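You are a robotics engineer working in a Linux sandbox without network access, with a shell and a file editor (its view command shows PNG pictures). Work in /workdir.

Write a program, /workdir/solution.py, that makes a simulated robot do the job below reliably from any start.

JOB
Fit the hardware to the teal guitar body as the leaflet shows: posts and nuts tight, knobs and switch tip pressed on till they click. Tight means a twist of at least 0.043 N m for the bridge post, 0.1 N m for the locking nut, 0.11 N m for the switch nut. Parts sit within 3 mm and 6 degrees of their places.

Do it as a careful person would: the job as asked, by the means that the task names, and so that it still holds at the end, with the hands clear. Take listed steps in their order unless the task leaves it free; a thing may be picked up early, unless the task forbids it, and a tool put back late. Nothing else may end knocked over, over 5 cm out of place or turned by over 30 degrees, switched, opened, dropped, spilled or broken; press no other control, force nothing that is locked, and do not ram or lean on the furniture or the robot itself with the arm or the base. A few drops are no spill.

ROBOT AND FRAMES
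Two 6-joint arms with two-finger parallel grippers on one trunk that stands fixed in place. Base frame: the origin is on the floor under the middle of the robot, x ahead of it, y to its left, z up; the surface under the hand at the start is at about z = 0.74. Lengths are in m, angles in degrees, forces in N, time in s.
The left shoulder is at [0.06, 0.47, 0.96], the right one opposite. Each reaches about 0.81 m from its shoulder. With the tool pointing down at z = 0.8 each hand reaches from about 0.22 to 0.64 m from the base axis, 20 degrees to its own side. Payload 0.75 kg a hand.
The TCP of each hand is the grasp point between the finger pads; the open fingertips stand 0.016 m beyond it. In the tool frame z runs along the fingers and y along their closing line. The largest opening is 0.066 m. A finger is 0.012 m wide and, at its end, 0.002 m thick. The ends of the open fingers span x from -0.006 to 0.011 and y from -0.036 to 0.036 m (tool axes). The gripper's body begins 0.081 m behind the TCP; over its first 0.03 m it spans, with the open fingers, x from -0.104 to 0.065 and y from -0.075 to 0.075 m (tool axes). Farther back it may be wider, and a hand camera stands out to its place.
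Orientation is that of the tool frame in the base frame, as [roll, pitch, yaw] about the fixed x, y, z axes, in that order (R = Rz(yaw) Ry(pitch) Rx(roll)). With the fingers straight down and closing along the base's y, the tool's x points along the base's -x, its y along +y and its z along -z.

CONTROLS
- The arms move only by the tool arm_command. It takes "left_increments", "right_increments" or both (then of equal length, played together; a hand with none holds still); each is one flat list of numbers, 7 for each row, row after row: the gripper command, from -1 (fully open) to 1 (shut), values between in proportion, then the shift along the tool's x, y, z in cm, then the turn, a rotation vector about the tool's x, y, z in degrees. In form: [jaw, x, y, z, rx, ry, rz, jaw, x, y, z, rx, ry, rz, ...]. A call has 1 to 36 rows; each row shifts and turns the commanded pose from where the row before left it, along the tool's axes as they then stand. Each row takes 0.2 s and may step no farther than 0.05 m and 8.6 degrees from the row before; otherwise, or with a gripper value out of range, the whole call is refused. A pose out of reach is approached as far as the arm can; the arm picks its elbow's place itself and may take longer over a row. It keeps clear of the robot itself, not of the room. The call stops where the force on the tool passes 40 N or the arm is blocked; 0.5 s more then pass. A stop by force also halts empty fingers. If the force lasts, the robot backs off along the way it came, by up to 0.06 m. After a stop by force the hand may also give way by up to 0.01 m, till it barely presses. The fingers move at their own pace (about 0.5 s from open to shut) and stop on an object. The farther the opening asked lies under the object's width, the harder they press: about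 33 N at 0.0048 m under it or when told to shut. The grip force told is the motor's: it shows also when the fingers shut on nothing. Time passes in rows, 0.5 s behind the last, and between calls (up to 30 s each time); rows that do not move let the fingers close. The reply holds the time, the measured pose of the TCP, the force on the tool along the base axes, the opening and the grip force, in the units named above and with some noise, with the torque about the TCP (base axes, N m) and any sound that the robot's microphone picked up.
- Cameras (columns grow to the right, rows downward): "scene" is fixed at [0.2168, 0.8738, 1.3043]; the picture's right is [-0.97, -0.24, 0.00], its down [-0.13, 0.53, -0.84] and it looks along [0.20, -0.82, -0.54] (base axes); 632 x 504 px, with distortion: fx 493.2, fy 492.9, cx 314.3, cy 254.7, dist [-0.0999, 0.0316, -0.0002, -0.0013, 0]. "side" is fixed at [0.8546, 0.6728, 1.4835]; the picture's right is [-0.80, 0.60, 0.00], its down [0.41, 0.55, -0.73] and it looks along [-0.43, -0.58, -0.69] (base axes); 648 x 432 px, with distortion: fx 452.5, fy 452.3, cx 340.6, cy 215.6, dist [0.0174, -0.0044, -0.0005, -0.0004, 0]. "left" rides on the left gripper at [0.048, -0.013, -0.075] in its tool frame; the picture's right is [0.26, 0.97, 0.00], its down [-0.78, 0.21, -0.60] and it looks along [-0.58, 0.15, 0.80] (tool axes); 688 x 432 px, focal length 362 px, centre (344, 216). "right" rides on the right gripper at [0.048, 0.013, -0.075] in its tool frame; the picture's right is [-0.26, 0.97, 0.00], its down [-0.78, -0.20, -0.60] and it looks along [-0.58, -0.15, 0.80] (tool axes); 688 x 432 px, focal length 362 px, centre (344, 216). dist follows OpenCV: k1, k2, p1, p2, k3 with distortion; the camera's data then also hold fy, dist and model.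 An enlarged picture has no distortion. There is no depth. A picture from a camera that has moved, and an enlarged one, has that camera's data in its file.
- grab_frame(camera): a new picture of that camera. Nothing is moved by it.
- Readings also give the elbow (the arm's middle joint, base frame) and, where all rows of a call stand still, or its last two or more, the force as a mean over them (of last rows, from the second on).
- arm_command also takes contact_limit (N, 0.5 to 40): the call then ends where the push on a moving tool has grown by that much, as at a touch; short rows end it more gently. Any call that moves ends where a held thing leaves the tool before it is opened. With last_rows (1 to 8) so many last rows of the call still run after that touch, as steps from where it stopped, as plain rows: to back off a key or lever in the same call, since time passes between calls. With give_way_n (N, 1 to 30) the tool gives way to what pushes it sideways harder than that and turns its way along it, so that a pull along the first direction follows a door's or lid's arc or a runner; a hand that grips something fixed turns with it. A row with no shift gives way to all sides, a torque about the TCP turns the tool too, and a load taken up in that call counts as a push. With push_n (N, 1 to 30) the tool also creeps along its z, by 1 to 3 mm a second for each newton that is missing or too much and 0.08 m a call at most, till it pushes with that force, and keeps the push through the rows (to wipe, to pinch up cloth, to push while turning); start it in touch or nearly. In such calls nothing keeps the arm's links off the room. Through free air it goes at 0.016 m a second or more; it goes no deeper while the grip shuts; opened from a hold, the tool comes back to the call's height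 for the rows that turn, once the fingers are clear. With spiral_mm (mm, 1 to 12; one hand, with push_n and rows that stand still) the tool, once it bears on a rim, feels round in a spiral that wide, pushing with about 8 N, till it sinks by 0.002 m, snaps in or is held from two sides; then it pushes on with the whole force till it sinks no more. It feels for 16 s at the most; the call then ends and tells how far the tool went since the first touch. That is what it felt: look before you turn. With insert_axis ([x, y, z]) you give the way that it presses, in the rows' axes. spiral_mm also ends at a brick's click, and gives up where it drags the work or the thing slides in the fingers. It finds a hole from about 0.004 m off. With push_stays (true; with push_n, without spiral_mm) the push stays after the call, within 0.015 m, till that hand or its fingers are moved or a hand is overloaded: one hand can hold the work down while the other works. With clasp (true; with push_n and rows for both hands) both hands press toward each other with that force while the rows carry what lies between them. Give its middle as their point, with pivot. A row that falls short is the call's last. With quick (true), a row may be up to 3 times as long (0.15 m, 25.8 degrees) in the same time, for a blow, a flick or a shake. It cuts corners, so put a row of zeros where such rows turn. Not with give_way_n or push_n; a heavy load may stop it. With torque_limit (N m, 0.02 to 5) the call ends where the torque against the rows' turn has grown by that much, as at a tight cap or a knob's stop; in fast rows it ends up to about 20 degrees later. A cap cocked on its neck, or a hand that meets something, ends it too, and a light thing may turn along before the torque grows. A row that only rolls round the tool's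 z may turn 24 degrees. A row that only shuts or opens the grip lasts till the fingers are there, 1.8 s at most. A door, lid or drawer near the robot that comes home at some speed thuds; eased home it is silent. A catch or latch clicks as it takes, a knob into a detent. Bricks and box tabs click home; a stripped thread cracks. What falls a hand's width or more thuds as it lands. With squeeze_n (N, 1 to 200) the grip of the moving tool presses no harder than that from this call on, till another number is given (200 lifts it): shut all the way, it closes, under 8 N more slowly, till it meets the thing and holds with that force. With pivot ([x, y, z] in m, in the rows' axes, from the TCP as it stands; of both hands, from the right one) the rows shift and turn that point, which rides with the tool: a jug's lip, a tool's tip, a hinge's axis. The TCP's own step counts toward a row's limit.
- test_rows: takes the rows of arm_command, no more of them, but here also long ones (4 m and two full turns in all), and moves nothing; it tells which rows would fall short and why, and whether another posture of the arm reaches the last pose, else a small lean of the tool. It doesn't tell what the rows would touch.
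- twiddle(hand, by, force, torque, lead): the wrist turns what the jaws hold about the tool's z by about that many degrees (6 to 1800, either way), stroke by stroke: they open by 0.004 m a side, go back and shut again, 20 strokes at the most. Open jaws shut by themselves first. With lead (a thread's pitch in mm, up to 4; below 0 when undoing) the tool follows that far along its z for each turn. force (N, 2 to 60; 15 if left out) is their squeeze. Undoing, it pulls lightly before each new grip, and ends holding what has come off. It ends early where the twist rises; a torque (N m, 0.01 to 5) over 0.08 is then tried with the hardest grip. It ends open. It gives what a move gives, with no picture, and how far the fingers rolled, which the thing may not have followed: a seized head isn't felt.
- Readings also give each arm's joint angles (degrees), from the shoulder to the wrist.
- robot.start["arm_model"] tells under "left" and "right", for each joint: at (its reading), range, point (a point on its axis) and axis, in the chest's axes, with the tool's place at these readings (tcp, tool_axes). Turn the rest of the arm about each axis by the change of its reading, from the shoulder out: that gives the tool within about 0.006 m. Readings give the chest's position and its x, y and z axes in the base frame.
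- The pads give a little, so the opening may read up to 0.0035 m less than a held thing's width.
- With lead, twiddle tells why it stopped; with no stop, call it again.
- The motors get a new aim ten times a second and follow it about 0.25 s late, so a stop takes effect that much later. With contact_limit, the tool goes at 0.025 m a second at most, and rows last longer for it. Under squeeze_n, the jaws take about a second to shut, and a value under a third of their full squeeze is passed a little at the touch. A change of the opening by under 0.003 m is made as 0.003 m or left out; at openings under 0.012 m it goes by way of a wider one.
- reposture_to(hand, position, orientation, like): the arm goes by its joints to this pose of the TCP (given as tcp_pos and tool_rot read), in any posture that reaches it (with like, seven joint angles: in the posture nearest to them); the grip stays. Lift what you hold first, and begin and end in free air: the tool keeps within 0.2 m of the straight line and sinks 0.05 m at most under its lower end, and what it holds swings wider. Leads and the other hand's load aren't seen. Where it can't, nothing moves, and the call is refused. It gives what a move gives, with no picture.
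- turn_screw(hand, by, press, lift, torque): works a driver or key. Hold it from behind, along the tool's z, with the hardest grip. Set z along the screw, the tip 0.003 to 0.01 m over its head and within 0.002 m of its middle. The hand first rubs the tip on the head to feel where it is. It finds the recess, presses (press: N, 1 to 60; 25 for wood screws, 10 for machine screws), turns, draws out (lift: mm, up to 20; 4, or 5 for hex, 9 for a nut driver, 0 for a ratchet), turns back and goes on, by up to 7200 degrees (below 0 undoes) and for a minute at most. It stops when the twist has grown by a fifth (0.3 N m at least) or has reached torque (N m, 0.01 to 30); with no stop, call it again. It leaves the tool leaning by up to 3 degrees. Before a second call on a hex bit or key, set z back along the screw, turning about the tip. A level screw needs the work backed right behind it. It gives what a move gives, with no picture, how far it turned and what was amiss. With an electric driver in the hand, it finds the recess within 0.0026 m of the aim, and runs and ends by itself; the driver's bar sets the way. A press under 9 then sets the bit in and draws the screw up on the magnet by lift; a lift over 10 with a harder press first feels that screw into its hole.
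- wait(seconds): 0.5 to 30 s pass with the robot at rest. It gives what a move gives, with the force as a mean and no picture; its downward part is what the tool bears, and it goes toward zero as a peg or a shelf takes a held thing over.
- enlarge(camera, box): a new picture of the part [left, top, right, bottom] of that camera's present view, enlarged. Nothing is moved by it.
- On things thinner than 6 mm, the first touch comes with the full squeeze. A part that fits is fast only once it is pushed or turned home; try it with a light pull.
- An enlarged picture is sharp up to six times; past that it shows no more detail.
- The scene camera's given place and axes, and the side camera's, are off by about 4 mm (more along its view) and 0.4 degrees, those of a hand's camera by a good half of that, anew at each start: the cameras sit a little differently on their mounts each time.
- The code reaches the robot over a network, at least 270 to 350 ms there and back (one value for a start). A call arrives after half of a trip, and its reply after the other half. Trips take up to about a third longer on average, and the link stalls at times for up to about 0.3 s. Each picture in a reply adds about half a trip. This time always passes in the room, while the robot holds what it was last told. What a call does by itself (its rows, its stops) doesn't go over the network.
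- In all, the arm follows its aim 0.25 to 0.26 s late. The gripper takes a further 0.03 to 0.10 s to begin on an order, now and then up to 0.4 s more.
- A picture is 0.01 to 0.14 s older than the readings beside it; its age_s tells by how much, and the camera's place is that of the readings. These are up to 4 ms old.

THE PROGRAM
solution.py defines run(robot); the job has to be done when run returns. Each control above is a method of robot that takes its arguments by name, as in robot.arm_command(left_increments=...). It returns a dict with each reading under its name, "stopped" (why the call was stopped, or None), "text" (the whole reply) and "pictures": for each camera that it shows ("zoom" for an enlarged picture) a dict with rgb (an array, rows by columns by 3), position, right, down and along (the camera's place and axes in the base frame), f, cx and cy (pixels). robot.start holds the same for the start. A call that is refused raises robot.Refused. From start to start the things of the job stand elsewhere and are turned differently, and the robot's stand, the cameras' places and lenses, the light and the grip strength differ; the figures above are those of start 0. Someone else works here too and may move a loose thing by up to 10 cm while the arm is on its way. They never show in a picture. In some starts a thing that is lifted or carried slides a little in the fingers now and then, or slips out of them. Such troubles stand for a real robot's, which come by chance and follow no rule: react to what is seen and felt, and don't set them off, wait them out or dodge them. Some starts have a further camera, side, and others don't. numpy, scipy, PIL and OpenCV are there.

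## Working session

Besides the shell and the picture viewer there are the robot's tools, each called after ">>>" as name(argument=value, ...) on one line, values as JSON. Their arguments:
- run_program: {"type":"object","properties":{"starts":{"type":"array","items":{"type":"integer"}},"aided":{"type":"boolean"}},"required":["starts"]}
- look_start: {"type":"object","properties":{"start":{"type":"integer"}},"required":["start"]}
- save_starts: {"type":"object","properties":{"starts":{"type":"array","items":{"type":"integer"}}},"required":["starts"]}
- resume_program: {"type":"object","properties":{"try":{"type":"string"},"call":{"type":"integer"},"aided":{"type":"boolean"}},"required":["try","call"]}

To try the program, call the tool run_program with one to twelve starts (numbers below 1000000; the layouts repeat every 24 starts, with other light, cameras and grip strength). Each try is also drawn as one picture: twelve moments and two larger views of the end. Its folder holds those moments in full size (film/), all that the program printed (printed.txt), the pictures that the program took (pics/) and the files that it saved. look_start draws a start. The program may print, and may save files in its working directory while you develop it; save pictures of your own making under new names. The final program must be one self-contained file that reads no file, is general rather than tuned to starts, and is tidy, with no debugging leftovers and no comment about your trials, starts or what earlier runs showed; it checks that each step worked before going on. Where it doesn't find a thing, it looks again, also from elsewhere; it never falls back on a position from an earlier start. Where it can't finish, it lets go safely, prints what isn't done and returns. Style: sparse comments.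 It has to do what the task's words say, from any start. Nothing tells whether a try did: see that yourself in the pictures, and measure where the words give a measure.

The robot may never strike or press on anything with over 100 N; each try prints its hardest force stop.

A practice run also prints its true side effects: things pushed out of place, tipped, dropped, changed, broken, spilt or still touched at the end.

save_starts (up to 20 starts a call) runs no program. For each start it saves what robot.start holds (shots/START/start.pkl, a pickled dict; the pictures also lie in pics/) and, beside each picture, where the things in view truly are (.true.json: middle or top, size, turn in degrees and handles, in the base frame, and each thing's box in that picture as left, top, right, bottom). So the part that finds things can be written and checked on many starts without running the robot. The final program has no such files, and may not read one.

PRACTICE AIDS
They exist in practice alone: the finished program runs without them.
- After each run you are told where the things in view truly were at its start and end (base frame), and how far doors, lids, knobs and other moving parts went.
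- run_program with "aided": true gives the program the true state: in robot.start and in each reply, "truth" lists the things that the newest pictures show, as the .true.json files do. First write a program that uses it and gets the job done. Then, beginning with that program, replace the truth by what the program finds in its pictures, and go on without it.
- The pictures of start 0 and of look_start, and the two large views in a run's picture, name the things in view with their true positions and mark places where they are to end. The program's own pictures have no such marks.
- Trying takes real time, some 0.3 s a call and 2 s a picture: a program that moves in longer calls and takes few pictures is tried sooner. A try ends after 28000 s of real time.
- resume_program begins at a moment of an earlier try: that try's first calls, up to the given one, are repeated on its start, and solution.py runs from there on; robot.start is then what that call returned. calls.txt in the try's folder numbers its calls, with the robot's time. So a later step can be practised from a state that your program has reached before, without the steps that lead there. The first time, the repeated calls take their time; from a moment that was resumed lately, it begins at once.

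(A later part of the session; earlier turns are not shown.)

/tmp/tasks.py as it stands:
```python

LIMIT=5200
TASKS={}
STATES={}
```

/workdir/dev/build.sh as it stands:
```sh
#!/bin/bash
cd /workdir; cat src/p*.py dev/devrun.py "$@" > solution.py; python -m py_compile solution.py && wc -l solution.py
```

```bash
cd /workdir; cat src/pA_job.py dev/x3.py; cat dev/lg.sh
```

```text
# ---------------------------------------------------------------- the job

def seats(world):
    """Each kind with its place on the body, in the order of the leaflet."""
    def at(place, z=0., yaw=0.):
        return world.body @ Pose((np.array(place) + (0, 0, z)) * MM, about(2, rad(yaw)))

    for place in BUSHINGS:
        yield POSTS, Place(at(place, -5), 8, [(BUSHING, at(place))], 'screw', 4.5, 0.043)
    for place in STUDS:
        yield SPACERS, Place(at(place), 25, [(STUD, at(place))])
    yield TAILPIECES, Place(at(np.mean(STUDS, 0), 8), 17, [(Above(STUD, 9), at(place)) for place in STUDS])
    for place in STUDS:
        yield NUTS, Place(at(place, 19), 6, [(Above(STUD, 20), at(place))], 'screw', 5, 0.1)
    yield BRIDGES, Place(at(np.mean(BUSHINGS, 0), 7), 10, [(Above(POST, 10), at(place, -5)) for place in BUSHINGS])
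    for place in CAVITIES:
        yield PICKUPS, Place(at(place, -11), 11, [(CAVITY, at(place))])
    for pose in [part.pose for part in world.parts if part.kind is PICKUPS]:
        yield RINGS, Place(pose + UP * 11 * MM, 15, [(PICKUP, pose)])
    yield GUARDS, Place(at(np.mean(GUARD_PINS, 0), 8, -90), 7.2, [(GUARD_PIN, at(place)) for place in GUARD_PINS])
    for place in SWITCHES:
        yield WASHERS, Place(at(place), 7, [(SWITCH, at(place))], clear=21)
        yield SWITCH_NUTS, Place(at(place, 1.8), 6, [(Above(SWITCH, 3), at(place))], 'screw', 5.6, 0.11, clear=19.2)
    for place in POTS:
        yield KNOBS, Place(at(place, 3), 10, [(POT, at(place))], 'press', 3)
    for place in SWITCHES:
        yield TIPS, Place(at(place, 13), 8, [(Group((SWITCH, (0, 0, 0)), (SWITCH_NUT, (0, 0, 1.8))), at(place))], 'press', 5.8)


def sits(part, pose):
    """Whether a part lies in this pose."""
    poses = stances(part.kind, pose)
    turns = deg(norm(rotvec(poses.R @ part.pose.R.T), axis=1))
    tilts = angle_between(poses.axis, part.pose.axis) if part.kind.round else turns
    return ((tilts < 4) & (norm(poses.p - part.pose.p, axis=1) < 2 * MM)).any()


def set_down(world, arm, place, is_seat, rng):
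    """Puts the held part on a place, presses it home or starts it on its thread, lets go and looks at it."""
    part, clicks = arm.held, world.bot.clicks
    pose = place.pose + put(world, arm, place, rng)
    if place.finish == 'screw':
        part.turned = start_thread(world, arm, pose.p)
    if place.finish == 'press':
        part.fitted = press(arm, place, clicks)
    if place.finish and not part.fitted and part.turned is None:
        lift_off(arm, place)
        raise Trouble('the %s did not catch' % part.kind.name)
    let_go(arm, world.obstacles())
    poses = stances(part.kind, pose + UP * place.start * (place.finish == 'screw'))
    part.pose = poses[norm(rotvec(poses.R @ part.pose.R.T), axis=1).argmin()]
    back_off(arm, part)
    if place.finish == 'screw':
        part.pose = pose + UP * place.start
    elif shows_at(arm, part):
        part.fitted |= is_seat and sits(part, pose)
    elif not part.fitted:
        part.lose()


def advance(world, kind, seat, rng, daring):
    """Takes one step toward having a part of this kind on its seat; returns whether one is there."""
    parts = [part for part in world.parts if part.kind is kind and not part.fitted]
    for arm in world.bot.arms:
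        if arm.held:
            part, place = arm.held, plan_place(world, arm, seat, rng)
            if place is None:
                lay_down(world, arm)
            else:
                set_down(world, arm, place, place is seat, rng)
            return part.fitted
    for part in sorted(parts, key=lambda part: (part.turned is None, part.moved == 0, part.pose is None)):
        if part.pose is None:
            search(world, part)
        if part.turned is not None:
            screw(world, part, seat)
        elif not seat.finish and sits(part, seat.pose):
            part.fitted = True
        else:
            take = plan_take(world, part, seat, rng, daring)
            if take is None:
                continue
            part.moved += 1
            pick(world, part, *take)
        return part.fitted
    for part in parts:
        part.lose()
    raise Trouble('there is no way to take the %s' % kind.name)


def fit_part(world, step, rng):
    """Does a step of the leaflet, by as many moves as it takes."""
    failures = 0
    for _ in range(45):
        kind, seat = next(itertools.islice(seats(world), step, None))
        try:
            if advance(world, kind, seat, rng, 0.1 * failures):
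                return
        except Trouble as trouble:
            failures += 1
            print('%s; trying again' % trouble)
            recover(world)
            if failures > 11:
                break
    raise Trouble('the %s is not fitted' % kind.name)


def recover(world):
    """Takes stock of the hands and lifts them clear."""
    for arm in world.bot.arms:
        if abs(arm.q - PARK).max() > 0.1:
            arm.reset()
            if arm.held:
                arm.held.stopover = None
            if arm.held and not holding(arm, arm.held):
                arm.held.last, arm.held = arm.tool() @ arm.held.grip, None
            if not arm.held and arm.jaw == 1:
                arm.grip(min(arm.opening + 8 * MM, WIDE))
            arm.move(arm.reach(arm.tool() + np.outer(np.arange(1, 9), UP * 4 * MM)))


def withdraw(world):
    """Lays down what is still held and takes both hands clear."""
    for arm in world.bot.arms * 2:
        try:
            if arm.held:
                lay_down(world, arm)
            if abs(arm.q - PARK).max() > 0.1:
                travel(arm, PARK, world.obstacles())
        except Trouble:
            recover(world)


def run(robot):
    bot, rng, world = Bot(robot), np.random.default_rng(0), None
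    for _ in range(2):
        try:
            world = world or survey(bot)
        except Trouble as trouble:
            print(trouble)
    if world is None:
        print('Not done: nothing is fitted.')
        return
    try:
        for step in range(len(world.parts)):
            fit_part(world, step, rng)
        print('All parts are fitted.')
    except Trouble as trouble:
        print('Not done: %s. Left over: %s.' % (trouble, ', '.join(part.kind.name for part in world.parts if not part.fitted)))
    withdraw(world)

def fingerprint(start):
    return tuple(np.round(start['pictures']['scene']['position'], 3).tolist())
def shape_name(s):
    if isinstance(s, Above): return (shape_name(s.shape), s.z / MM)
    return next((k for k, v in globals().items() if v is s), None)
TAG = ['']
def brief(r):
    if isinstance(r, Pose): return 'P%s tilt %.1f yaw %.1f' % (np.round(r.p / MM, 1), angle_between(r.axis, UP), bearing(r.R[:, 0]))
    if isinstance(r, Place): return 'Place(%s)' % brief(r.pose)
    if isinstance(r, Arm): return r.side
    if isinstance(r, (tuple, list)): return '(' + ', '.join(brief(x) for x in r) + ')'
    if isinstance(r, np.ndarray) and r.ndim: return str(np.round(r / MM, 2))
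    if isinstance(r, (float, np.floating)): return '%.4g' % r
    return str(r)
def trace(name, extra=None):
    f = globals()[name]
    def g(*a, **k):
        TAG.append(name); t = NOW[0]
        try:
            r = f(*a, **k)
            say('  ' * (len(TAG) - 2) + name, '%.0fs' % (NOW[0] - t), '' if r is None else brief(r), extra(*a) if extra else '')
            return r
        except Trouble as e:
            say('  ' * (len(TAG) - 2) + name, 'TROUBLE', e); raise
        finally: TAG.pop()
    globals()[name] = g
def instrument():
    look, fit0, nudge = Arm.look, fit, Arm.nudge
    def look2(self, *a, **k):
        p = look(self, *a, **k); p.idx = len(SHOTS); keep(TAG[-1], p, fits=[]); return p
    Arm.look = look2
    def fit2(pictures, shape, *a, **k):
        r = fit0(pictures, shape, *a, **k)
        if len(pictures) == 1 and hasattr(pictures[0], 'idx'):
            SHOTS[pictures[0].idx]['fits'].append((shape_name(shape), r[0].p, r[0].R, r[1], r[2], a[0].p, a[0].R))
        return r
    globals()['fit'] = fit2
    def nudge2(self, point, shift, *a, **k):
        p = self.tool() @ point; r = nudge(self, point, shift, *a, **k)
        say('          nudge', shift / MM, 'got', (self.tool() @ point - p) / MM, 'strain', self.strain() / MM, 'F', self.force); return r
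    Arm.nudge = nudge2
    rev = revolve
    def revolve2(arm, tool, axis, angles, rise=0., push=0.):
        rev(arm, tool, axis, angles, rise, push)
        if rise <= 0: say('          revolve %.0f..%.0f' % (angles[0], angles[-1]), 'lag', deg(arm.aim - arm.q), 'tq %.3f' % arm.torque[2], arm.force, 'open %.1f sq %.0f' % (arm.opening / MM, arm.squeeze), 'at', (arm.tool() @ PAD - axis) / MM)
    globals()['revolve'] = revolve2
    bear0 = bear
    def bear2(arm, point, R, force):
        p = arm.tool() @ point; bear0(arm, point, R, force)
        say('          bear %.1f' % force, 'got', (arm.tool() @ point - p) / MM, 'z %.1f' % ((arm.tool() @ point)[2] / MM), 'turn', deg(rotvec(arm.tool().R @ R.T)), 'F', arm.force, 'lead', deg(arm.aim - arm.q))
    globals()['bear'] = bear2
    hand = lambda arm: 'q%s open %.1f sq %.0f' % (np.round(deg(arm.q)), arm.opening / MM, arm.squeeze)
    trace('spot', lambda arm, part, *a: 's%d was %s' % (len(SHOTS) - 1, brief(part.pose)))
    trace('check_load', lambda arm: 's%d grip %s axis %s %s' % (len(SHOTS) - 1, (arm.held.grip.p - PAD) / MM, arm.held.grip.axis, hand(arm)))
    trace('aim_by', lambda *a: 's%d' % (len(SHOTS) - 1))
    trace('home', lambda arm, point, goal, *a: 'miss %s' % ((goal - arm.tool() @ point) / MM))
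    trace('set_yaw', lambda arm, pose, *a: 'miss %s turn %s' % ((pose.p - arm.tool().p) / MM, deg(rotvec(pose.R @ arm.tool().R.T))))
    trace('travel', lambda arm, *a: arm.side + ' ' + hand(arm))
    trace('plan_take', lambda w, part, *a: part.kind.name)
    trace('follow_body', lambda w, arm: brief(w.body))
    for n in 'settle plan_place stir lift_off lay_down confirm hunt sink put press start_thread pick set_down fit_part recover search examine best_stroke screw let_go'.split(): trace(n)
def park(world):
    for arm in world.bot.arms: travel(arm, PARK, world.obstacles())
def main(robot):
    bot = Bot(robot); key = fingerprint(robot.start); n, tasks = TASKS.get(key, (-1, ['ALL']))
    if n in STATES:
        world = load_state(bot, base64.b64decode(STATES[n]))
        if 'resume' in tasks:
            for arm, jaw, aim, bias in zip(bot.arms, *[world.saved[k] for k in ('jaw', 'aim', 'bias')]): arm.jaw, arm.aim, arm.bias = jaw, aim, bias
        else:
            for arm in bot.arms: arm.reset(); arm.move([PARK])
    else:
        world = survey(bot); open('state.bin', 'wb').write(save_state(world))
        for p in world.parts: say(p.kind.name, None if p.pose is None else (p.middle() / MM, round(angle_between(p.pose.axis, UP))))
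    instrument(); rng = np.random.default_rng(0); t0 = NOW[0]
    call0 = Bot.call
    def limited(self, name, **kw):
        if NOW[0] > LIMIT: raise TimeoutError
        return call0(self, name, **kw)
    Bot.call = limited
    if 'SHIFT' in tasks:
        true = world.body; say('body', brief(true))
        for arm, d, a in ((bot.left, (0.012, -0.008, 0), 2), (bot.right, (-0.015, 0.005, 0), -4)):
            world.build(true.turned(about(2, rad(a)), true.p) + d, world.mat); follow_body(world, arm)
        world.build(true, world.mat); world.body_checked = False
    for step, (kind, seat) in enumerate(seats(world)):
        name = [k for k, v in globals().items() if v is kind][0]
        if tasks.count(name) or 'ALL' in tasks:
            if name in tasks: tasks.remove(name)
            say('=====', name)
            try: fit_part(world, step, rng)
            except Trouble as e: say('GAVE UP', e); break
            open('state_%d.bin' % NOW[1], 'wb').write(save_state(world)); dump()
    withdraw(world)
    import resource; r = resource.getrusage(resource.RUSAGE_SELF); say('USAGE', r.ru_maxrss // 1024, 'MB', round(r.ru_utime + r.ru_stime), 's')
#!/bin/bash
# lg.sh RUN from to  (call numbers)
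awk -v a=$2 -v b=$3 '{n=substr($1,2)+0} n>=a && n<=b' /workdir/runs/$1/out.txt | grep -v "${4:-nudge\|revolve\|travel\|let_go\| sink\| put \| pick \|set_down\|set_yaw}" | sed 's/ turn \[[^]]*\] F/ F/; s/ lead \[.*//; s/  */ /g; s/tilt /t/g; s/yaw /y/g' | cut -c1-200
```

```bash
cd /workdir; for s in 25 26 29 30 36 44 27; do echo "## $s"; grep "=====\|TROUBLE\|GAVE\|left the tool" runs/029_start$s/out.txt | awk '{$1=$1};1' | cut -c1-130 | uniq | grep -v " pick TROUBLE\| put TROUBLE\|set_down TROUBLE" | head -60; done
```

```text
## 25
[207 342s] ===== POSTS
[384 697s] ===== POSTS
[541 1022s] ===== SPACERS
[568 1068s] ===== SPACERS
[598 1118s] ===== TAILPIECES
[657 1234s] ===== NUTS
[771 1480s] ===== NUTS
[793 1519s] aim_by TROUBLE the place does not show where it should be
[891 1746s] ===== BRIDGES
[946 1841s] ===== PICKUPS
[986 1908s] ===== PICKUPS
[1016 1958s] ===== RINGS
[1058 2031s] travel TROUBLE the arm was stopped on its way
[1058 2031s] aim_by TROUBLE the arm was stopped on its way
[1175 2221s] ===== RINGS
[1232 2322s] ===== GUARDS
[1264 2372s] ===== WASHERS
[1318 2467s] ===== SWITCH_NUTS
[1374 2564s] >> arm_command stops so far: 1 | stopped in row 3 (right hand): the held thing left the tool; the commanded pose is n
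[1375 2565s] travel TROUBLE the arm was stopped on its way
[1375 2565s] aim_by TROUBLE the arm was stopped on its way
[1617 2986s] search TROUBLE the switch nut is nowhere to be seen
[2012 3789s] search TROUBLE the switch nut is nowhere to be seen
[2258 4280s] search TROUBLE the switch nut is nowhere to be seen
[2513 4793s] search TROUBLE the switch nut is nowhere to be seen
## 26
[269 522s] ===== POSTS
[423 825s] ===== POSTS
[636 1252s] ===== SPACERS
[669 1302s] ===== SPACERS
[699 1356s] ===== TAILPIECES
[754 1448s] ===== NUTS
[775 1488s] aim_by TROUBLE the place does not show where it should be
[853 1659s] home TROUBLE the hand did not get there
[853 1659s] screw TROUBLE the hand did not get there
[904 1757s] ===== NUTS
[996 1977s] ===== BRIDGES
[1052 2070s] ===== PICKUPS
[1089 2132s] ===== PICKUPS
[1117 2181s] ===== RINGS
[1152 2241s] ===== RINGS
[1178 2282s] ===== GUARDS
[1210 2330s] ===== WASHERS
[1221 2355s] >> arm_command stopped in row 13 (left hand): the held thing left the tool; the commanded pose is now the measured on
[1222 2356s] travel TROUBLE the arm was stopped on its way
[1222 2356s] aim_by TROUBLE the arm was stopped on its way
[1469 2847s] search TROUBLE the switch washer is nowhere to be seen
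[1712 3356s] search TROUBLE the switch washer is nowhere to be seen
[1948 3815s] search TROUBLE the switch washer is nowhere to be seen
[2410 4810s] search TROUBLE the switch washer is nowhere to be seen
## 29
[254 453s] ===== POSTS
[454 822s] ===== POSTS
[617 1131s] ===== SPACERS
[652 1182s] ===== SPACERS
[688 1234s] ===== TAILPIECES
[813 1464s] ===== NUTS
[1000 1819s] ===== NUTS
[1043 1895s] aim_by TROUBLE the place does not show where it should be
[1147 2130s] ===== BRIDGES
[1181 2181s] ===== PICKUPS
[1207 2222s] ===== PICKUPS
[1239 2272s] ===== RINGS
[1270 2324s] ===== RINGS
[1290 2365s] aim_by TROUBLE the place does not show where it should be
[1311 2400s] ===== GUARDS
[1337 2440s] ===== WASHERS
[1394 2542s] ===== SWITCH_NUTS
[1532 2854s] ===== KNOBS
[1570 2911s] ===== KNOBS
[1599 2954s] ===== KNOBS
[1631 3001s] ===== KNOBS
[1786 3298s] search TROUBLE the knob is nowhere to be seen
[1933 3575s] search TROUBLE the knob is nowhere to be seen
[2078 3824s] search TROUBLE the knob is nowhere to be seen
[2221 4082s] search TROUBLE the knob is nowhere to be seen
[2365 4330s] search TROUBLE the knob is nowhere to be seen
[2513 4595s] search TROUBLE the knob is nowhere to be seen
[2659 4853s] search TROUBLE the knob is nowhere to be seen
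[2806 5123s] search TROUBLE the knob is nowhere to be seen
## 30
[268 494s] ===== POSTS
[478 883s] ===== POSTS
[626 1176s] ===== SPACERS
[659 1224s] ===== SPACERS
[696 1278s] ===== TAILPIECES
[712 1312s] >> arm_command stopped in row 25 (right hand): the held thing left the tool; the commanded pose is now the measured on
[713 1313s] travel TROUBLE the arm was stopped on its way
[713 1313s] aim_by TROUBLE the arm was stopped on its way
[891 1640s] search TROUBLE the tailpiece is nowhere to be seen
[992 1825s] search TROUBLE the tailpiece is nowhere to be seen
[1091 2024s] search TROUBLE the tailpiece is nowhere to be seen
[1298 2450s] search TROUBLE the tailpiece is nowhere to be seen
[1404 2662s] search TROUBLE the tailpiece is nowhere to be seen
[1488 2821s] search TROUBLE the tailpiece is nowhere to be seen
[1488 2821s] fit_part TROUBLE the tailpiece is not fitted
[1488 2821s] GAVE UP the tailpiece is not fitted
## 36
[208 336s] ===== POSTS
[375 689s] ===== POSTS
[529 1013s] ===== SPACERS
[558 1058s] ===== SPACERS
[584 1105s] ===== TAILPIECES
[645 1206s] ===== NUTS
[738 1426s] ===== NUTS
[845 1662s] ===== BRIDGES
[898 1754s] ===== PICKUPS
[925 1801s] ===== PICKUPS
[958 1857s] ===== RINGS
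[1590 3225s] fit_part TROUBLE the pickup ring is not fitted
[1590 3225s] GAVE UP the pickup ring is not fitted
## 44
[255 449s] ===== POSTS
[423 770s] ===== POSTS
[539 1018s] ===== SPACERS
[574 1072s] ===== SPACERS
[600 1115s] ===== TAILPIECES
[691 1352s] >> arm_command stopped in row 18 (right hand): the held thing left the tool; the commanded pose is now the measured on
[692 1353s] travel TROUBLE the arm was stopped on its way
[692 1353s] aim_by TROUBLE the arm was stopped on its way
[954 1944s] search TROUBLE the tailpiece is nowhere to be seen
[1044 2122s] search TROUBLE the tailpiece is nowhere to be seen
[1044 2122s] fit_part TROUBLE the tailpiece is not fitted
[1044 2122s] GAVE UP the tailpiece is not fitted
## 27
[209 327s] ===== POSTS
[371 646s] ===== POSTS
[486 906s] ===== SPACERS
[515 949s] ===== SPACERS
[555 1014s] ===== TAILPIECES
[620 1117s] ===== NUTS
[719 1344s] ===== NUTS
[740 1379s] aim_by TROUBLE the place does not show where it should be
[825 1576s] ===== BRIDGES
[893 1685s] ===== PICKUPS
[941 1761s] ===== PICKUPS
[967 1803s] ===== RINGS
[998 1855s] ===== RINGS
[1029 1901s] ===== GUARDS
[1067 1957s] ===== WASHERS
[1122 2054s] ===== SWITCH_NUTS
[1321 2442s] ===== KNOBS
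[1350 2485s] ===== KNOBS
[1378 2529s] ===== KNOBS
[1409 2574s] ===== KNOBS
[1439 2617s] ===== TIPS
```

```bash
cd /workdir; ls runs/029_start25 | head -40; cat dev/ov.py; cat dev/mk.py; ls dev
```

```text
calls.txt
film
film.png
log.pkl
out.txt
pics
printed.txt
s000_spot.jpg
s001_check_load.jpg
s002_check_load.jpg
s003_spot.jpg
s004_spot.jpg
s005_check_load.jpg
s006_aim_by.jpg
s007_check_load.jpg
s008_spot.jpg
s009_spot.jpg
s010_check_load.jpg
s011_check_load.jpg
s012_spot.jpg
s013_confirm.jpg
s014_confirm.jpg
s015_confirm.jpg
s016_examine.jpg
s017_examine.jpg
s018_examine.jpg
s019_spot.jpg
s020_check_load.jpg
s021_check_load.jpg
s022_spot.jpg
s023_spot.jpg
s024_check_load.jpg
s025_aim_by.jpg
s026_check_load.jpg
s027_spot.jpg
s028_spot.jpg
s029_check_load.jpg
s030_aim_by.jpg
s031_check_load.jpg
s032_spot.jpg
# ov.py RUN cols scale idx...   (idx 'n' raw with r suffix)
exec(open('/workdir/dev/off.py').read())
def shape_of(n): return Above(shape_of(n[0]),n[1]) if isinstance(n,tuple) else globals()[n]
def load_shot(run,i):
    s=pickle.load(open(run+'/shots.pkl','rb'))[i]; f=glob.glob('%s/s%03d_*'%(run,i))[0]
    p=Picture(cv2.imread(f)[:,:,::-1].copy(),s['f'],s['c'],Pose(s['p'],s['R'])); p.__dict__.update({k:v for k,v in s.items() if k not in('p','R','tool')}); p.tool=Pose(*s['tool']); return p
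if __name__=='__main__':
    run='/workdir/runs/'+sys.argv[1]; ims=[]
    for a in sys.argv[4:]:
        i=int(a.rstrip('r')); p=load_shot(run,i); im=draw(p); im=np.uint8(255*(im/255)**.7); t=''
        if p.__dict__.get('fits') and not a.endswith('r'):
            f=max(p.fits,key=lambda f:f[3]); t='%.2f %.2f'%(f[3],f[4])
            if f[0]: draw(p,shape_of(f[0]),Pose(f[1],f[2]),im,step=1.2e-3)
            cs,_=cv2.findContours(p.free(),cv2.RETR_LIST,cv2.CHAIN_APPROX_SIMPLE); cv2.drawContours(im,cs,-1,(255,0,255),1)
        cv2.putText(im,'%d %s %s'%(i,p.name,t),(5,20),0,.7,(0,255,255),2); ims.append(im)
    grid(ims,int(sys.argv[2]),float(sys.argv[3]))
# usage: mk.py LIMIT driver.py 7:POSTS,POSTS 16:KNOBS ...
import sys,pickle,base64,os,subprocess,numpy as np
T={};S={}
for a in sys.argv[3:]:
    n,t=a.split(':')[:2]; n=int(n); st=pickle.load(open('/workdir/shots/%d/start.pkl'%n,'rb'))
    T[tuple(np.round(st['pictures']['scene']['position'],3).tolist())]=(n,t.split(','))
    f=a.split(':')[2] if a.count(':')>1 else '/workdir/states/%d.bin'%n
    if os.path.exists(f): S[n]=base64.b64encode(open(f,'rb').read()).decode()
open('/tmp/tasks.py','w').write('\nLIMIT=%s\nTASKS=%r\nSTATES=%r\n'%(sys.argv[1],T,S))
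subprocess.run(['/workdir/dev/build.sh','dev/state.py',*sys.argv[2].split(','),'/tmp/tasks.py'])
ba.py
base0.py
build.sh
core.py
crude.py
devrun.py
dry.py
e1.py
e2.py
e3.py
e4.py
fiterr.py
kin.py
l.py
lg.sh
mk.py
mont.py
off.py
ortho.py
ov.py
picks.py
plantest.py
shape.py
state.py
sub.py
tr.py
truthworld.py
x1.py
x2.py
x3.py
x4.py
```

View /workdir/runs/029_start25/film.png

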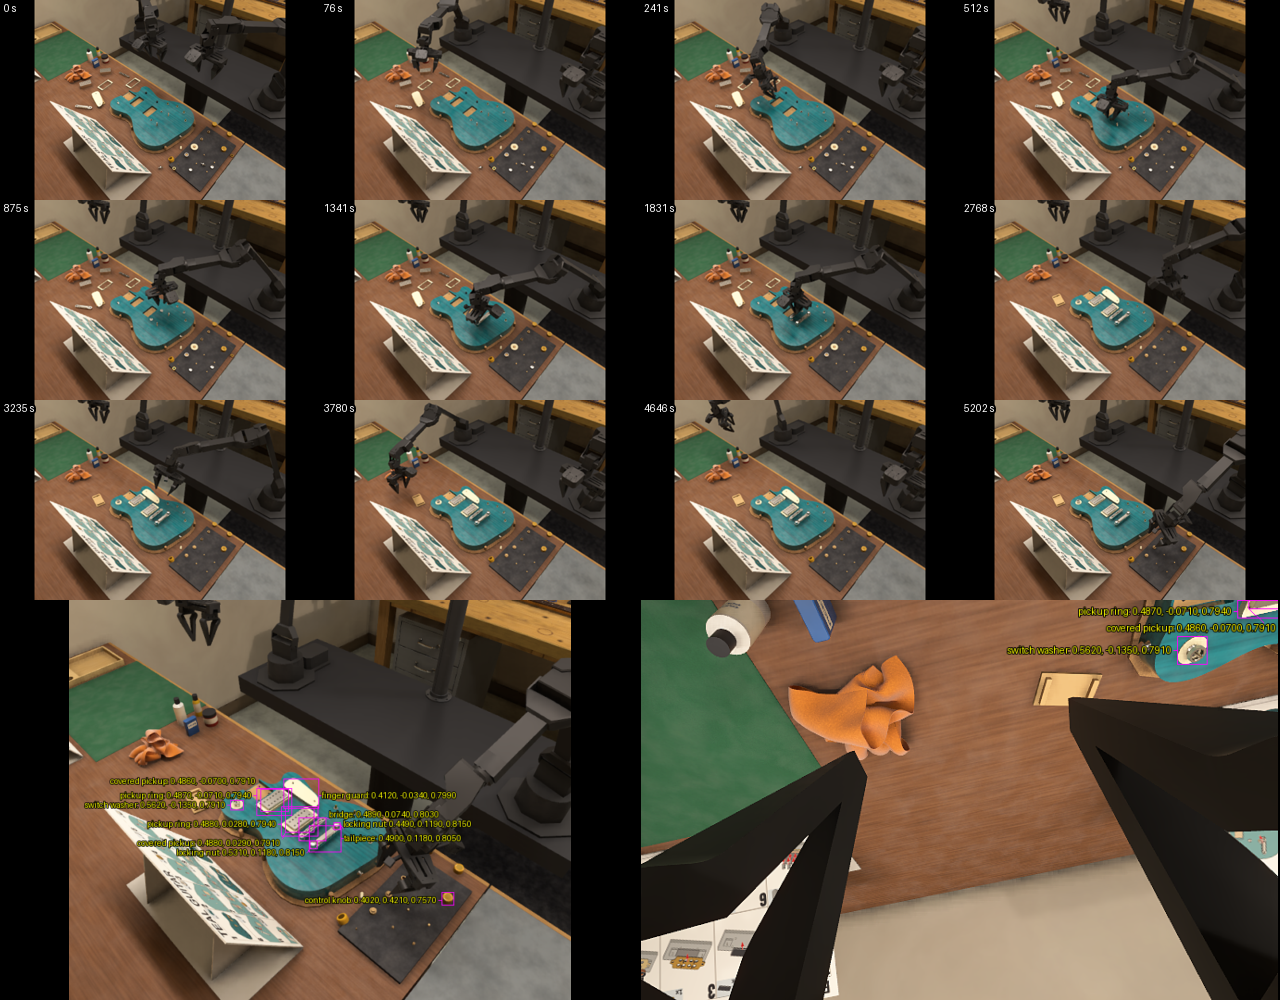

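```bash
cd /workdir; ls runs/029_start25/film runs/029_start25/pics | head -40; ls runs/029_start25/pics | wc -l; dev/lg.sh 029_start25 1318 1620 | head -70
```

```text
runs/029_start25/film:
00_0s.png
01_76s.png
02_241s.png
03_512s.png
04_875s.png
05_1341s.png
06_1831s.png
07_2768s.png
08_3235s.png
09_3780s.png
10_4646s.png
11_5202s.png

runs/029_start25/pics:
000_left.json
000_left.png
000_right.json
000_right.png
000_scene.json
000_scene.png
000_side.json
000_side.png
007_left.json
007_left.png
010_left.json
010_left.png
012_left.json
012_left.png
015_left.json
015_left.png
017_left.json
017_left.png
020_left.json
020_left.png
022_left.json
022_left.png
025_left.json
025_left.png
027_left.json
2002
[1318 2467s] spot 0s (P[ 573. -124.6 789.8] t0.0 y45.0, 0.3987) s139 was P[ 572.6 -125. 789.6] t0.0 y45.0
[1318 2467s] fit_part 95s 
[1318 2467s] ===== SWITCH_NUTS
[1318 2467s] plan_take 0s (left, P[544.4 319.3 758.4] t0.0 y-15.0, P[ 3.3 0. 18.6] t180.0 y180.0, 0.019) switch nut
[1319 2475s] >> arm_command stops so far: 1
[1320 2478s] >> arm_command stops so far: 1
[1321 2480s] >> reposture_to stops so far: 1
[1322 2480s] spot 0s (P[544.3 319.6 758.4] t0.0 y-15.1, 0.7782) s140 was P[544.4 319.3 758.4] t0.0 y-15.0
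[1323 2482s] >> arm_command stops so far: 1
[1324 2483s] >> arm_command stops so far: 1
[1325 2485s] >> arm_command stops so far: 1
[1326 2486s] >> arm_command stops so far: 1
[1326 2486s] home 4s miss [ 0.43 -1.17 1.47]
[1327 2487s] >> arm_command stops so far: 1
[1328 2490s] >> arm_command stops so far: 1
[1329 2490s] check_load 0s 0.7069 s141 grip [-0.64 -0. 0.52] axis [ 0.01 -0. -1. ] q[18. 41. 76. 1. 61. 6.] open 17.2 sq 28
[1329 2490s] plan_place 0s Place(P[340. 0. 740.6] t0.0 y0.0) 
[1330 2495s] >> arm_command stops so far: 1
[1331 2496s] >> reposture_to stops so far: 1
[1331 2496s] aim_by 6s [0. 0. 0.] s141
[1332 2496s] check_load 0s 0.5472 s142 grip [-0.58 -0. 0.45] axis [ 0.01 -0. -1. ] q[ 61. 52. 62. -0. 65. -25.] open 17.2 sq 28
[1333 2498s] >> arm_command stops so far: 1
[1334 2500s] >> arm_command stops so far: 1
[1335 2501s] >> arm_command stops so far: 1
[1335 2501s] home 3s miss [0.44 0.12 0.84]
[1336 2502s] >> arm_command stops so far: 1
[1337 2504s] >> arm_command stops so far: 1
[1338 2506s] >> arm_command stops so far: 1
[1339 2506s] spot 0s (P[340.5 -0.1 740.3] t0.0 y-90.0, 0.5457) s143 was P[340. 0. 740.6] t0.0 y-90.0
[1339 2506s] plan_take 0s (right, P[340.5 -0.1 740.3] t0.0 y60.0, P[ 1.8 0. 19.6] t165.0 y180.0, 0.019) switch nut
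[1340 2513s] >> arm_command stops so far: 1
[1341 2517s] >> arm_command stops so far: 1
[1342 2518s] >> reposture_to stops so far: 1
[1343 2518s] spot 0s (P[339.9 0. 740.1] t0.0 y60.0, 0.7003) s144 was P[340.5 -0.1 740.3] t0.0 y60.0
[1344 2521s] >> arm_command stops so far: 1
[1345 2522s] >> arm_command stops so far: 1
[1346 2524s] >> arm_command stops so far: 1
[1346 2524s] home 3s miss [-0.34 -0.12 0.16]
[1347 2525s] >> arm_command stops so far: 1
[1348 2527s] >> arm_command stops so far: 1
[1349 2527s] check_load 0s 0.6479 s145 grip [4.13 0.27 2.6 ] axis [-0.25 0. -0.97] q[61. 42. 81. -4. 44. -0.] open 17.2 sq 28
[1349 2527s] plan_place 0s Place(P[ 573.9 -124.2 791.4] t0.0 y1.5) 
[1350 2532s] >> arm_command stops so far: 1
[1351 2533s] >> reposture_to stops so far: 1
[1352 2533s] aim_by 5s [-1.7 -0.32 0. ] s146
[1353 2533s] check_load 0s 0.7795 s147 grip [4.17 0.27 2.6 ] axis [-0.26 0. -0.97] q[ 32. 61. 33. 6. 77. -44.] open 17.2 sq 28
[1354 2535s] >> arm_command stops so far: 1
[1355 2537s] >> arm_command stops so far: 1
[1356 2538s] >> arm_command stops so far: 1
[1357 2540s] >> arm_command stops so far: 1
[1357 2540s] home 4s miss [0.22 0.85 0.26]
[1358 2541s] >> arm_command stops so far: 1
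[1359 2543s] >> arm_command stops so far: 1
[1360 2544s] >> arm_command stops so far: 1
[1361 2546s] >> arm_command stops so far: 1
[1362 2547s] >> arm_command stops so far: 1
[1363 2548s] >> arm_command stops so far: 1
[1364 2550s] >> arm_command stops so far: 1
[1365 2551s] >> arm_command stops so far: 1
[1366 2552s] >> arm_command stops so far: 1
[1367 2553s] >> arm_command stops so far: 1
[1368 2555s] >> arm_command stops so far: 1
[1368 2555s] home 15s miss [ 0.35 -1.12 -0.83]
[1369 2556s] >> arm_command stops so far: 1
[1370 2557s] >> arm_command stops so far: 1
[1370 2557s] bear 2.0 got [ 0.25 -0.19 -0.18] z 799.4 F [-7.8 -4.6 8.2]
[1371 2558s] >> arm_command stops so far: 1
[1371 2558s] bear 4.5 got [-0.1 -0.12 0. ] z 799.4 F [-4.2 -2.1 10.8]
[1371 2558s] settle 3s 0.003943 
[1372 2560s] >> arm_command stops so far: 1
```

```bash
cd /workdir; sed -i 's/"${4:-nudge/"${4:-stops so far: [0-9]*$\\|nudge/' dev/lg.sh; dev/lg.sh 029_start25 1352 1400 "stops so far: [0-9]*$" | head -70; grep -n "switch nut\|examine\|confirm" runs/029_start25/out.txt | head -20
```

```text
[1352 2533s] aim_by 5s [-1.7 -0.32 0. ] s146
[1353 2533s] check_load 0s 0.7795 s147 grip [4.17 0.27 2.6 ] axis [-0.26 0. -0.97] q[ 32. 61. 33. 6. 77. -44.] open 17.2 sq 28
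[1354 2535s] set_y3s miss [ 1.2 -0.69 -0.14] turn [0.12 0.14 0.1 ]
[1355 2537s] nudge [ 1.15 -0.65 -5.57] got [ 1.78 -0.66 -3.07] strain [-0.31 -0.37 -0.67] F [ 6.6 4.6 -0.3]
[1356 2538s] nudge [-0.62 0.01 -4.03] got [-0.5 -0.55 -3.02] strain [-0.03 -0.02 -0.13] F [ 6.6 4.4 -1. ]
[1357 2540s] nudge [-0.13 0.56 -1.05] got [-0.35 -0.29 -1.31] strain [-0.33 0.72 0.02] F [ 3.3 1.1 -0.6]
[1357 2540s] home 4s miss [0.22 0.85 0.26]
[1358 2541s] nudge [ 0.22 0.85 -7. ] got [ 0.7 0.77 -5.71] strain [-0.53 0.75 -0.09] F [3.7 1.9 0.2]
[1359 2543s] nudge [-0.48 0.08 -5.87] got [ 0.72 1.15 -2.65] strain [-0.69 -0.46 -1.53] F [1.1 1.2 1. ]
[1360 2544s] nudge [-1.2 -1.07 -4.04] got [-1.58 -0.23 -4.1 ] strain [-0.35 -0.22 -0.65] F [3.2 0.9 2.2]
[1361 2546s] nudge [ 0.38 -0.84 -0.98] got [ 0.05 0.04 -0.06] strain [-0.21 -0.99 -1.7 ] F [2.6 2. 3.6]
[1362 2547s] nudge [ 0.33 -0.88 -0.92] got [-0.02 0.12 0.03] strain [ 0.05 -1.72 -2.3 ] F [2. 2.8 3.2]
[1363 2548s] nudge [ 0.34 -1. -0.95] got [ 0.16 -0.05 -0.08] strain [ 0.6 -1.73 -1.06] F [4.2 3.2 7.2]
[1364 2550s] nudge [ 0.18 -0.95 -0.87] got [-0.13 0.09 0.01] strain [ 0.92 -2.59 -1.65] F [3.1 2.4 7.9]
[1365 2551s] nudge [ 0.32 -1.04 -0.88] got [ 0.01 0.03 -0.05] strain [ 1.51 -3.07 -0.99] F [3.7 3.7 6.6]
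[1366 2552s] nudge [ 0.3 -1.08 -0.83] got [-0.08 0.01 -0.03] strain [ 2.64 -3.91 -0.02] F [4.4 3.7 6.7]
[1367 2553s] nudge [ 0.38 -1.09 -0.8 ] got [0.04 0.04 0.02] strain [ 2.85 -5.26 -0.76] F [2.9 3.8 6.2]
[1368 2555s] nudge [ 0.34 -1.12 -0.82] got [-0.01 0. 0. ] strain [ 4.03 -5.96 -0.02] F [4.9 5.7 5.7]
[1368 2555s] home 15s miss [ 0.35 -1.12 -0.83]
[1369 2556s] nudge [ 0.35 -1.12 -2.5 ] got [ 0.06 -0.07 -0.1 ] strain [ 3.79 -7.09 -2.42] F [2.9 4. 8.3]
[1369 2556s] sink 1s 
[1370 2557s] bear 2.0 got [ 0.25 -0.19 -0.18] z 799.4 F [-7.8 -4.6 8.2]
[1371 2558s] bear 4.5 got [-0.1 -0.12 0. ] z 799.4 F [-4.2 -2.1 10.8]
[1371 2558s] settle 3s 0.003943 
[1373 2562s] lift_off 4s 
[1374 2564s] >> arm_command stops so far: 1 | stopped in row 3 (right hand): the held thing left the tool; the commanded pose is now the measured one
[1375 2565s] travel TROUBLE the arm was stopped on its way
[1375 2565s] aim_by TROUBLE the arm was stopped on its way
[1375 2565s] put TROUBLE the arm was stopped on its way
[1375 2565s] set_down TROUBLE the arm was stopped on its way
[1378 2570s] recover 5s 
[1380 2574s] travel 3s right q[35. 45. 49. 8. 77. 15.] open 65.6 sq 0
[1382 2579s] travel 5s right q[ 44. 57. 33. -16. 82. 146.] open 65.6 sq 0
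[1385 2589s] travel 10s right q[ 30. 35. 66. 5. 48. -159.] open 65.6 sq 0
[1386 2589s] confirm 19s 
[1387 2592s] travel 3s right q[ 36. 44. 60. -15. 63. -97.] open 65.6 sq 0
[1389 2598s] travel 6s right q[39. 38. 62. -5. 60. 49.] open 65.6 sq 0
[1391 2602s] travel 5s right q[ 34. 58. 35. 2. 71. 153.] open 65.6 sq 0
[1392 2602s] examine 13s 
[1393 2605s] travel 3s right q[ 33. 54. 34. 17. 70. 145.] open 65.6 sq 0
[1395 2608s] travel 3s right q[ 42. 25. 75. 2. 53. 108.] open 65.6 sq 0
[1397 2613s] travel 4s right q[ 55. 47. 38. -18. 85. 31.] open 65.6 sq 0
[1399 2616s] travel 3s right q[ 27. 19. 81. 3. 77. -31.] open 65.6 sq 0
20:[207 342s] switch nut (array([544.43, 319.34, 761.41]), 0)
217:[414 754s]     confirm 14s  
221:[420 767s]     examine 13s  
1136:[1188 2248s]     confirm 14s  
1388:[1318 2467s]   plan_take 0s (left, P[544.4 319.3 758.4] tilt 0.0 yaw -15.0, P[ 3.3  0.  18.6] tilt 180.0 yaw 180.0, 0.019) switch nut
1430:[1339 2506s]   plan_take 0s (right, P[340.5  -0.1 740.3] tilt 0.0 yaw 60.0, P[ 1.8  0.  19.6] tilt 165.0 yaw 180.0, 0.019) switch nut
1515:[1386 2589s]     confirm 19s  
1522:[1392 2602s]     examine 13s  
1541:[1416 2639s]       examine 16s  
1548:[1428 2656s]       examine 17s  
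1555:[1440 2674s]       examine 18s  
1568:[1455 2703s]       examine 29s  
1581:[1470 2729s]       examine 26s  
1636:[1561 2886s]       examine 29s  
1649:[1573 2908s]       examine 22s  
1664:[1589 2937s]       examine 29s  
1675:[1603 2958s]       examine 21s  
1685:[1617 2986s]       examine 28s  
1687:[1617 2986s]   search TROUBLE the switch nut is nowhere to be seen
1697:[1625 3006s]     confirm 14s  
```

```bash
cd /workdir; python dev/ov.py 029_start25 3 0.6 139 146 147 148 149 150 151 152 153
```

```text
(no output)
```

View /workdir/pics/t.png

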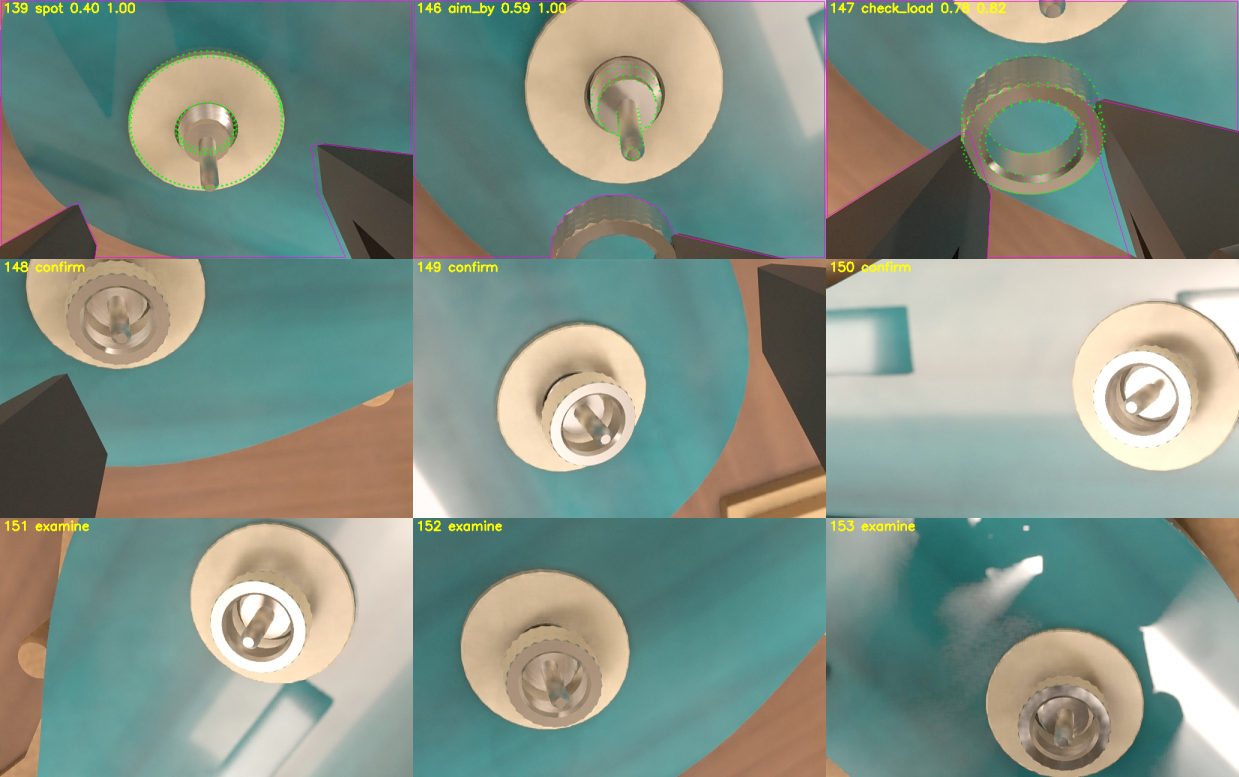

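```bash
cd /workdir; grep -c "left the tool" runs/*/out.txt 2>/dev/null | grep -v ":0"; dev/lg.sh 029_start25 1016 1176 | head -50; echo; dev/lg.sh 029_start30 696 1000 | head -60
```

```text
runs/011_start18/out.txt:1
runs/016_start4/out.txt:2
runs/021_start4/out.txt:1
runs/023_start16/out.txt:6
runs/023_start7/out.txt:3
runs/029_start25/out.txt:1
runs/029_start26/out.txt:1
runs/029_start30/out.txt:1
runs/029_start44/out.txt:1
[1016 1958s] spot 0s (P[495.2 -61.8 778.7] t0.0 y1.6, 0.7273) s82 was P[496.4 -61.2 778.6] t0.0 y1.5
[1016 1958s] fit_part 50s 
[1016 1958s] ===== RINGS
[1016 1958s] plan_take 0s (right, P[ 510.2 -344.2 741.6] t0.0 y5.9, P[ 3.3 0. 18.4] t180.0 y180.0, 0.046) pickup ring
[1019 1965s] spot 0s (P[ 511. -344.9 741.8] t0.0 y5.8, 0.7934) s83 was P[ 510.2 -344.2 741.6] t0.0 y5.9
[1029 1979s] home 12s miss [-0.21 -0.65 -0.36]
[1032 1983s] check_load 0s 0.4952 s84 grip [0.62 0.24 1.19] axis [ 0.01 0.01 -1. ] q[17. 37. 89. -4. 56. 10.] open 44.4 sq 29
[1032 1983s] plan_place 0s Place(P[ 468. -332. 740.6] t0.0 y67.5) 
[1034 1988s] aim_by 5s [0. 0. 0.] s84
[1035 1988s] check_load 0s 0.5429 s85 grip [0.61 0.29 1.33] axis [ 0.01 0. -1. ] q[ 20. 34. 100. -5. 48. -47.] open 44.4 sq 28
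[1038 1993s] home 3s miss [-0.02 -0.24 -0.32]
[1043 1999s] spot 0s (P[ 467.7 -331. 741.4] t0.0 y67.2, 0.7514) s86 was P[ 468. -332. 740.6] t0.0 y67.5
[1043 1999s] plan_take 0s (right, P[ 467.7 -331. 741.4] t0.0 y-112.8, P[37.8 0. 16.6] t142.5 y180.0, 0.046) pickup ring
[1046 2007s] spot 0s (P[ 467.8 -332.7 741.4] t0.0 y-113.0, 0.7922) s87 was P[ 467.7 -331. 741.4] t0.0 y-112.8
[1053 2018s] home 9s miss [0.3 0.34 0.21]
[1056 2022s] check_load 0s 0.6083 s88 grip [17.68 0.33 18.49] axis [ 0.61 0. -0.8 ] q[ -0. 26. 124. 66. 37. 51.] open 44.4 sq 28
[1056 2022s] plan_place 0s Place(P[493.1 35.5 788.9] t0.0 y-178.8) 
[1057 2030s] >> arm_command stops so far: 1 | stopped in row 33 (right hand): the arm was blocked; the commanded pose is now the measured one
[1058 2031s] aim_by TROUBLE the arm was stopped on its way
[1060 2035s] recover 4s 
[1060 2035s] plan_place 0s Place(P[493.1 35.5 788.9] t0.0 y-178.8) 
[1063 2040s] aim_by 5s [0.1 0.02 0. ] s89
[1064 2040s] check_load 0s 0.4454 s90 grip [26.09 0.13 1.53] axis [-0.08 0.01 -1. ] q[ 61. 45. 75. -48. 49. -96.] open 44.4 sq 28
[1066 2046s] recover 6s 
[1066 2046s] plan_place 0s Place(P[ 456. -300. 740.6] t0.0 y135.0) 
[1068 2055s] aim_by 10s [0. 0. 0.] s90
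[1069 2055s] check_load 0s 0.5108 s91 grip [26.33 0.17 1.96] axis [-0.05 0. -1. ] q[ 23. 32. 101. -9. 46. 71.] open 44.4 sq 28
[1072 2061s] home 3s miss [-0.05 0.16 -0.22]
[1076 2066s] spot 0s (P[ 456.8 -299.6 741.2] t0.0 y-45.7, 0.7472) s92 was P[ 456. -300. 740.6] t0.0 y-45.0
[1076 2066s] plan_take 0s (right, P[ 456.8 -299.6 741.2] t0.0 y-45.7, P[37.8 0. 16.6] t142.5 y180.0, 0.046) pickup ring
[1079 2071s] spot 0s (P[ 456.2 -298.8 741.3] t0.0 y-45.9, 0.8005) s93 was P[ 456.8 -299.6 741.2] t0.0 y-45.7
[1084 2079s] home 6s miss [ 0.49 -0.08 0.36]
[1087 2083s] check_load 0s 0.5687 s94 grip [17.08 0.23 17.9 ] axis [ 0.6 0. -0.8] q[ 8. 47. 79. 25. 81. 41.] open 44.4 sq 28
[1087 2083s] plan_place 0s Place(P[ 456. -300. 740.6] t0.0 y135.0) 
[1089 2087s] aim_by 4s [0. 0. 0.] s94
[1090 2087s] check_load 0s 0.5899 s95 grip [17.09 0.25 17.81] axis [ 0.6 0.01 -0.8 ] q[ 8. 49. 78. 24. 80. 41.] open 44.4 sq 28
[1094 2094s] home 4s miss [ 0.25 -0.51 -0.25]
[1098 2099s] spot 0s (P[ 455.7 -299. 741. ] t0.0 y-44.9, 0.7929) s96 was P[ 456. -300. 740.6] t0.0 y-45.0
[1098 2099s] plan_take 0s (right, P[ 455.7 -299. 741. ] t0.0 y-44.9, P[37.8 0. 16.6] t142.5 y180.0, 0.046) pickup ring
[1101 2102s] spot 0s (P[ 455.4 -299. 741.2] t0.0 y-44.9, 0.8084) s97 was P[ 455.7 -299. 741. ] t0.0 y-44.9
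[1105 2109s] home 5s miss [1.08 0.15 0.93]
[1108 2113s] check_load 0s 0.5923 s98 grip [16.84 0.36 17.82] axis [ 0.61 0. -0.8 ] q[ 8. 48. 77. 24. 82. 42.] open 44.4 sq 28
[1108 2113s] plan_place 0s Place(P[ 456. -300. 740.6] t0.0 y135.0) 
[1110 2117s] aim_by 4s [0. 0. 0.] s98
[1111 2117s] check_load 0s 0.6226 s99 grip [16.7 0.4 17.8] axis [ 0.62 0.01 -0.79] q[ 8. 49. 77. 24. 81. 41.] open 44.4 sq 28
[1113 2121s] home 1s miss [-0.72 0.01 -0.44]
[1118 2128s] spot 0s (P[ 457.3 -299.7 740.9] t0.0 y-45.1, 0.7962) s100 was P[ 456. -300. 740.6] t0.0 y-45.0
[1118 2128s] plan_take 0s (right, P[ 457.3 -299.7 740.9] t0.0 y-45.1, P[37.8 0. 16.6] t142.5 y180.0, 0.046) pickup ring
[1121 2131s] spot 0s (P[ 457.5 -299.7 741.1] t0.0 y-45.1, 0.8057) s101 was P[ 457.3 -299.7 740.9] t0.0 y-45.1
[1126 2139s] home 6s miss [-0.82 -0.34 1. ]

[696 1278s] spot 0s (P[459.5 72.9 788.6] t0.0 y30.0, 0.5806) s33 was P[459.6 73.3 788.5] t0.0 y30.0
[696 1278s] fit_part 54s 
[696 1278s] ===== TAILPIECES
[696 1278s] plan_take 0s (right, P[ 361.8 -533.2 739.8] t0.0 y-159.8, P[-22.6 0. 20.2] t172.5 y180.0, 0.018) tailpiece
[700 1290s] spot 0s (P[ 361.2 -533.4 740.4] t0.0 y-159.6, 0.5257) s34 was P[ 361.8 -533.2 739.8] t0.0 y-159.8
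[708 1302s] home 10s miss [-0.91 0.06 -0.75]
[711 1305s] check_load 0s 0.5105 s35 grip [-23.84 -0.37 6.86] axis [-0.12 -0.01 -0.99] q[ -6. 20. 120. -8. 49. 152.] open 17.2 sq 33
[711 1305s] plan_place 0s Place(P[336. -36. 739.5] t0.0 y90.0) 
[712 1312s] >> arm_command stopped in row 25 (right hand): the held thing left the tool; the commanded pose is now the measured one
[713 1313s] aim_by TROUBLE the arm was stopped on its way
[716 1318s] recover 5s 
[723 1335s] confirm 17s 
[751 1391s] examine 28s 
[763 1407s] examine 15s 
[775 1422s] examine 15s 
[787 1442s] examine 20s 
[799 1459s] examine 16s 
[799 1459s] hunt 96s 
[891 1640s] examine 56s 
[891 1640s] hunt 56s 
[891 1640s] search TROUBLE the tailpiece is nowhere to be seen
[893 1646s] recover 5s 
[900 1664s] confirm 19s 
[916 1693s] hunt 0s 
[992 1825s] hunt 0s 
[992 1825s] search TROUBLE the tailpiece is nowhere to be seen
[992 1825s] recover 0s 
[999 1861s] confirm 36s 
```

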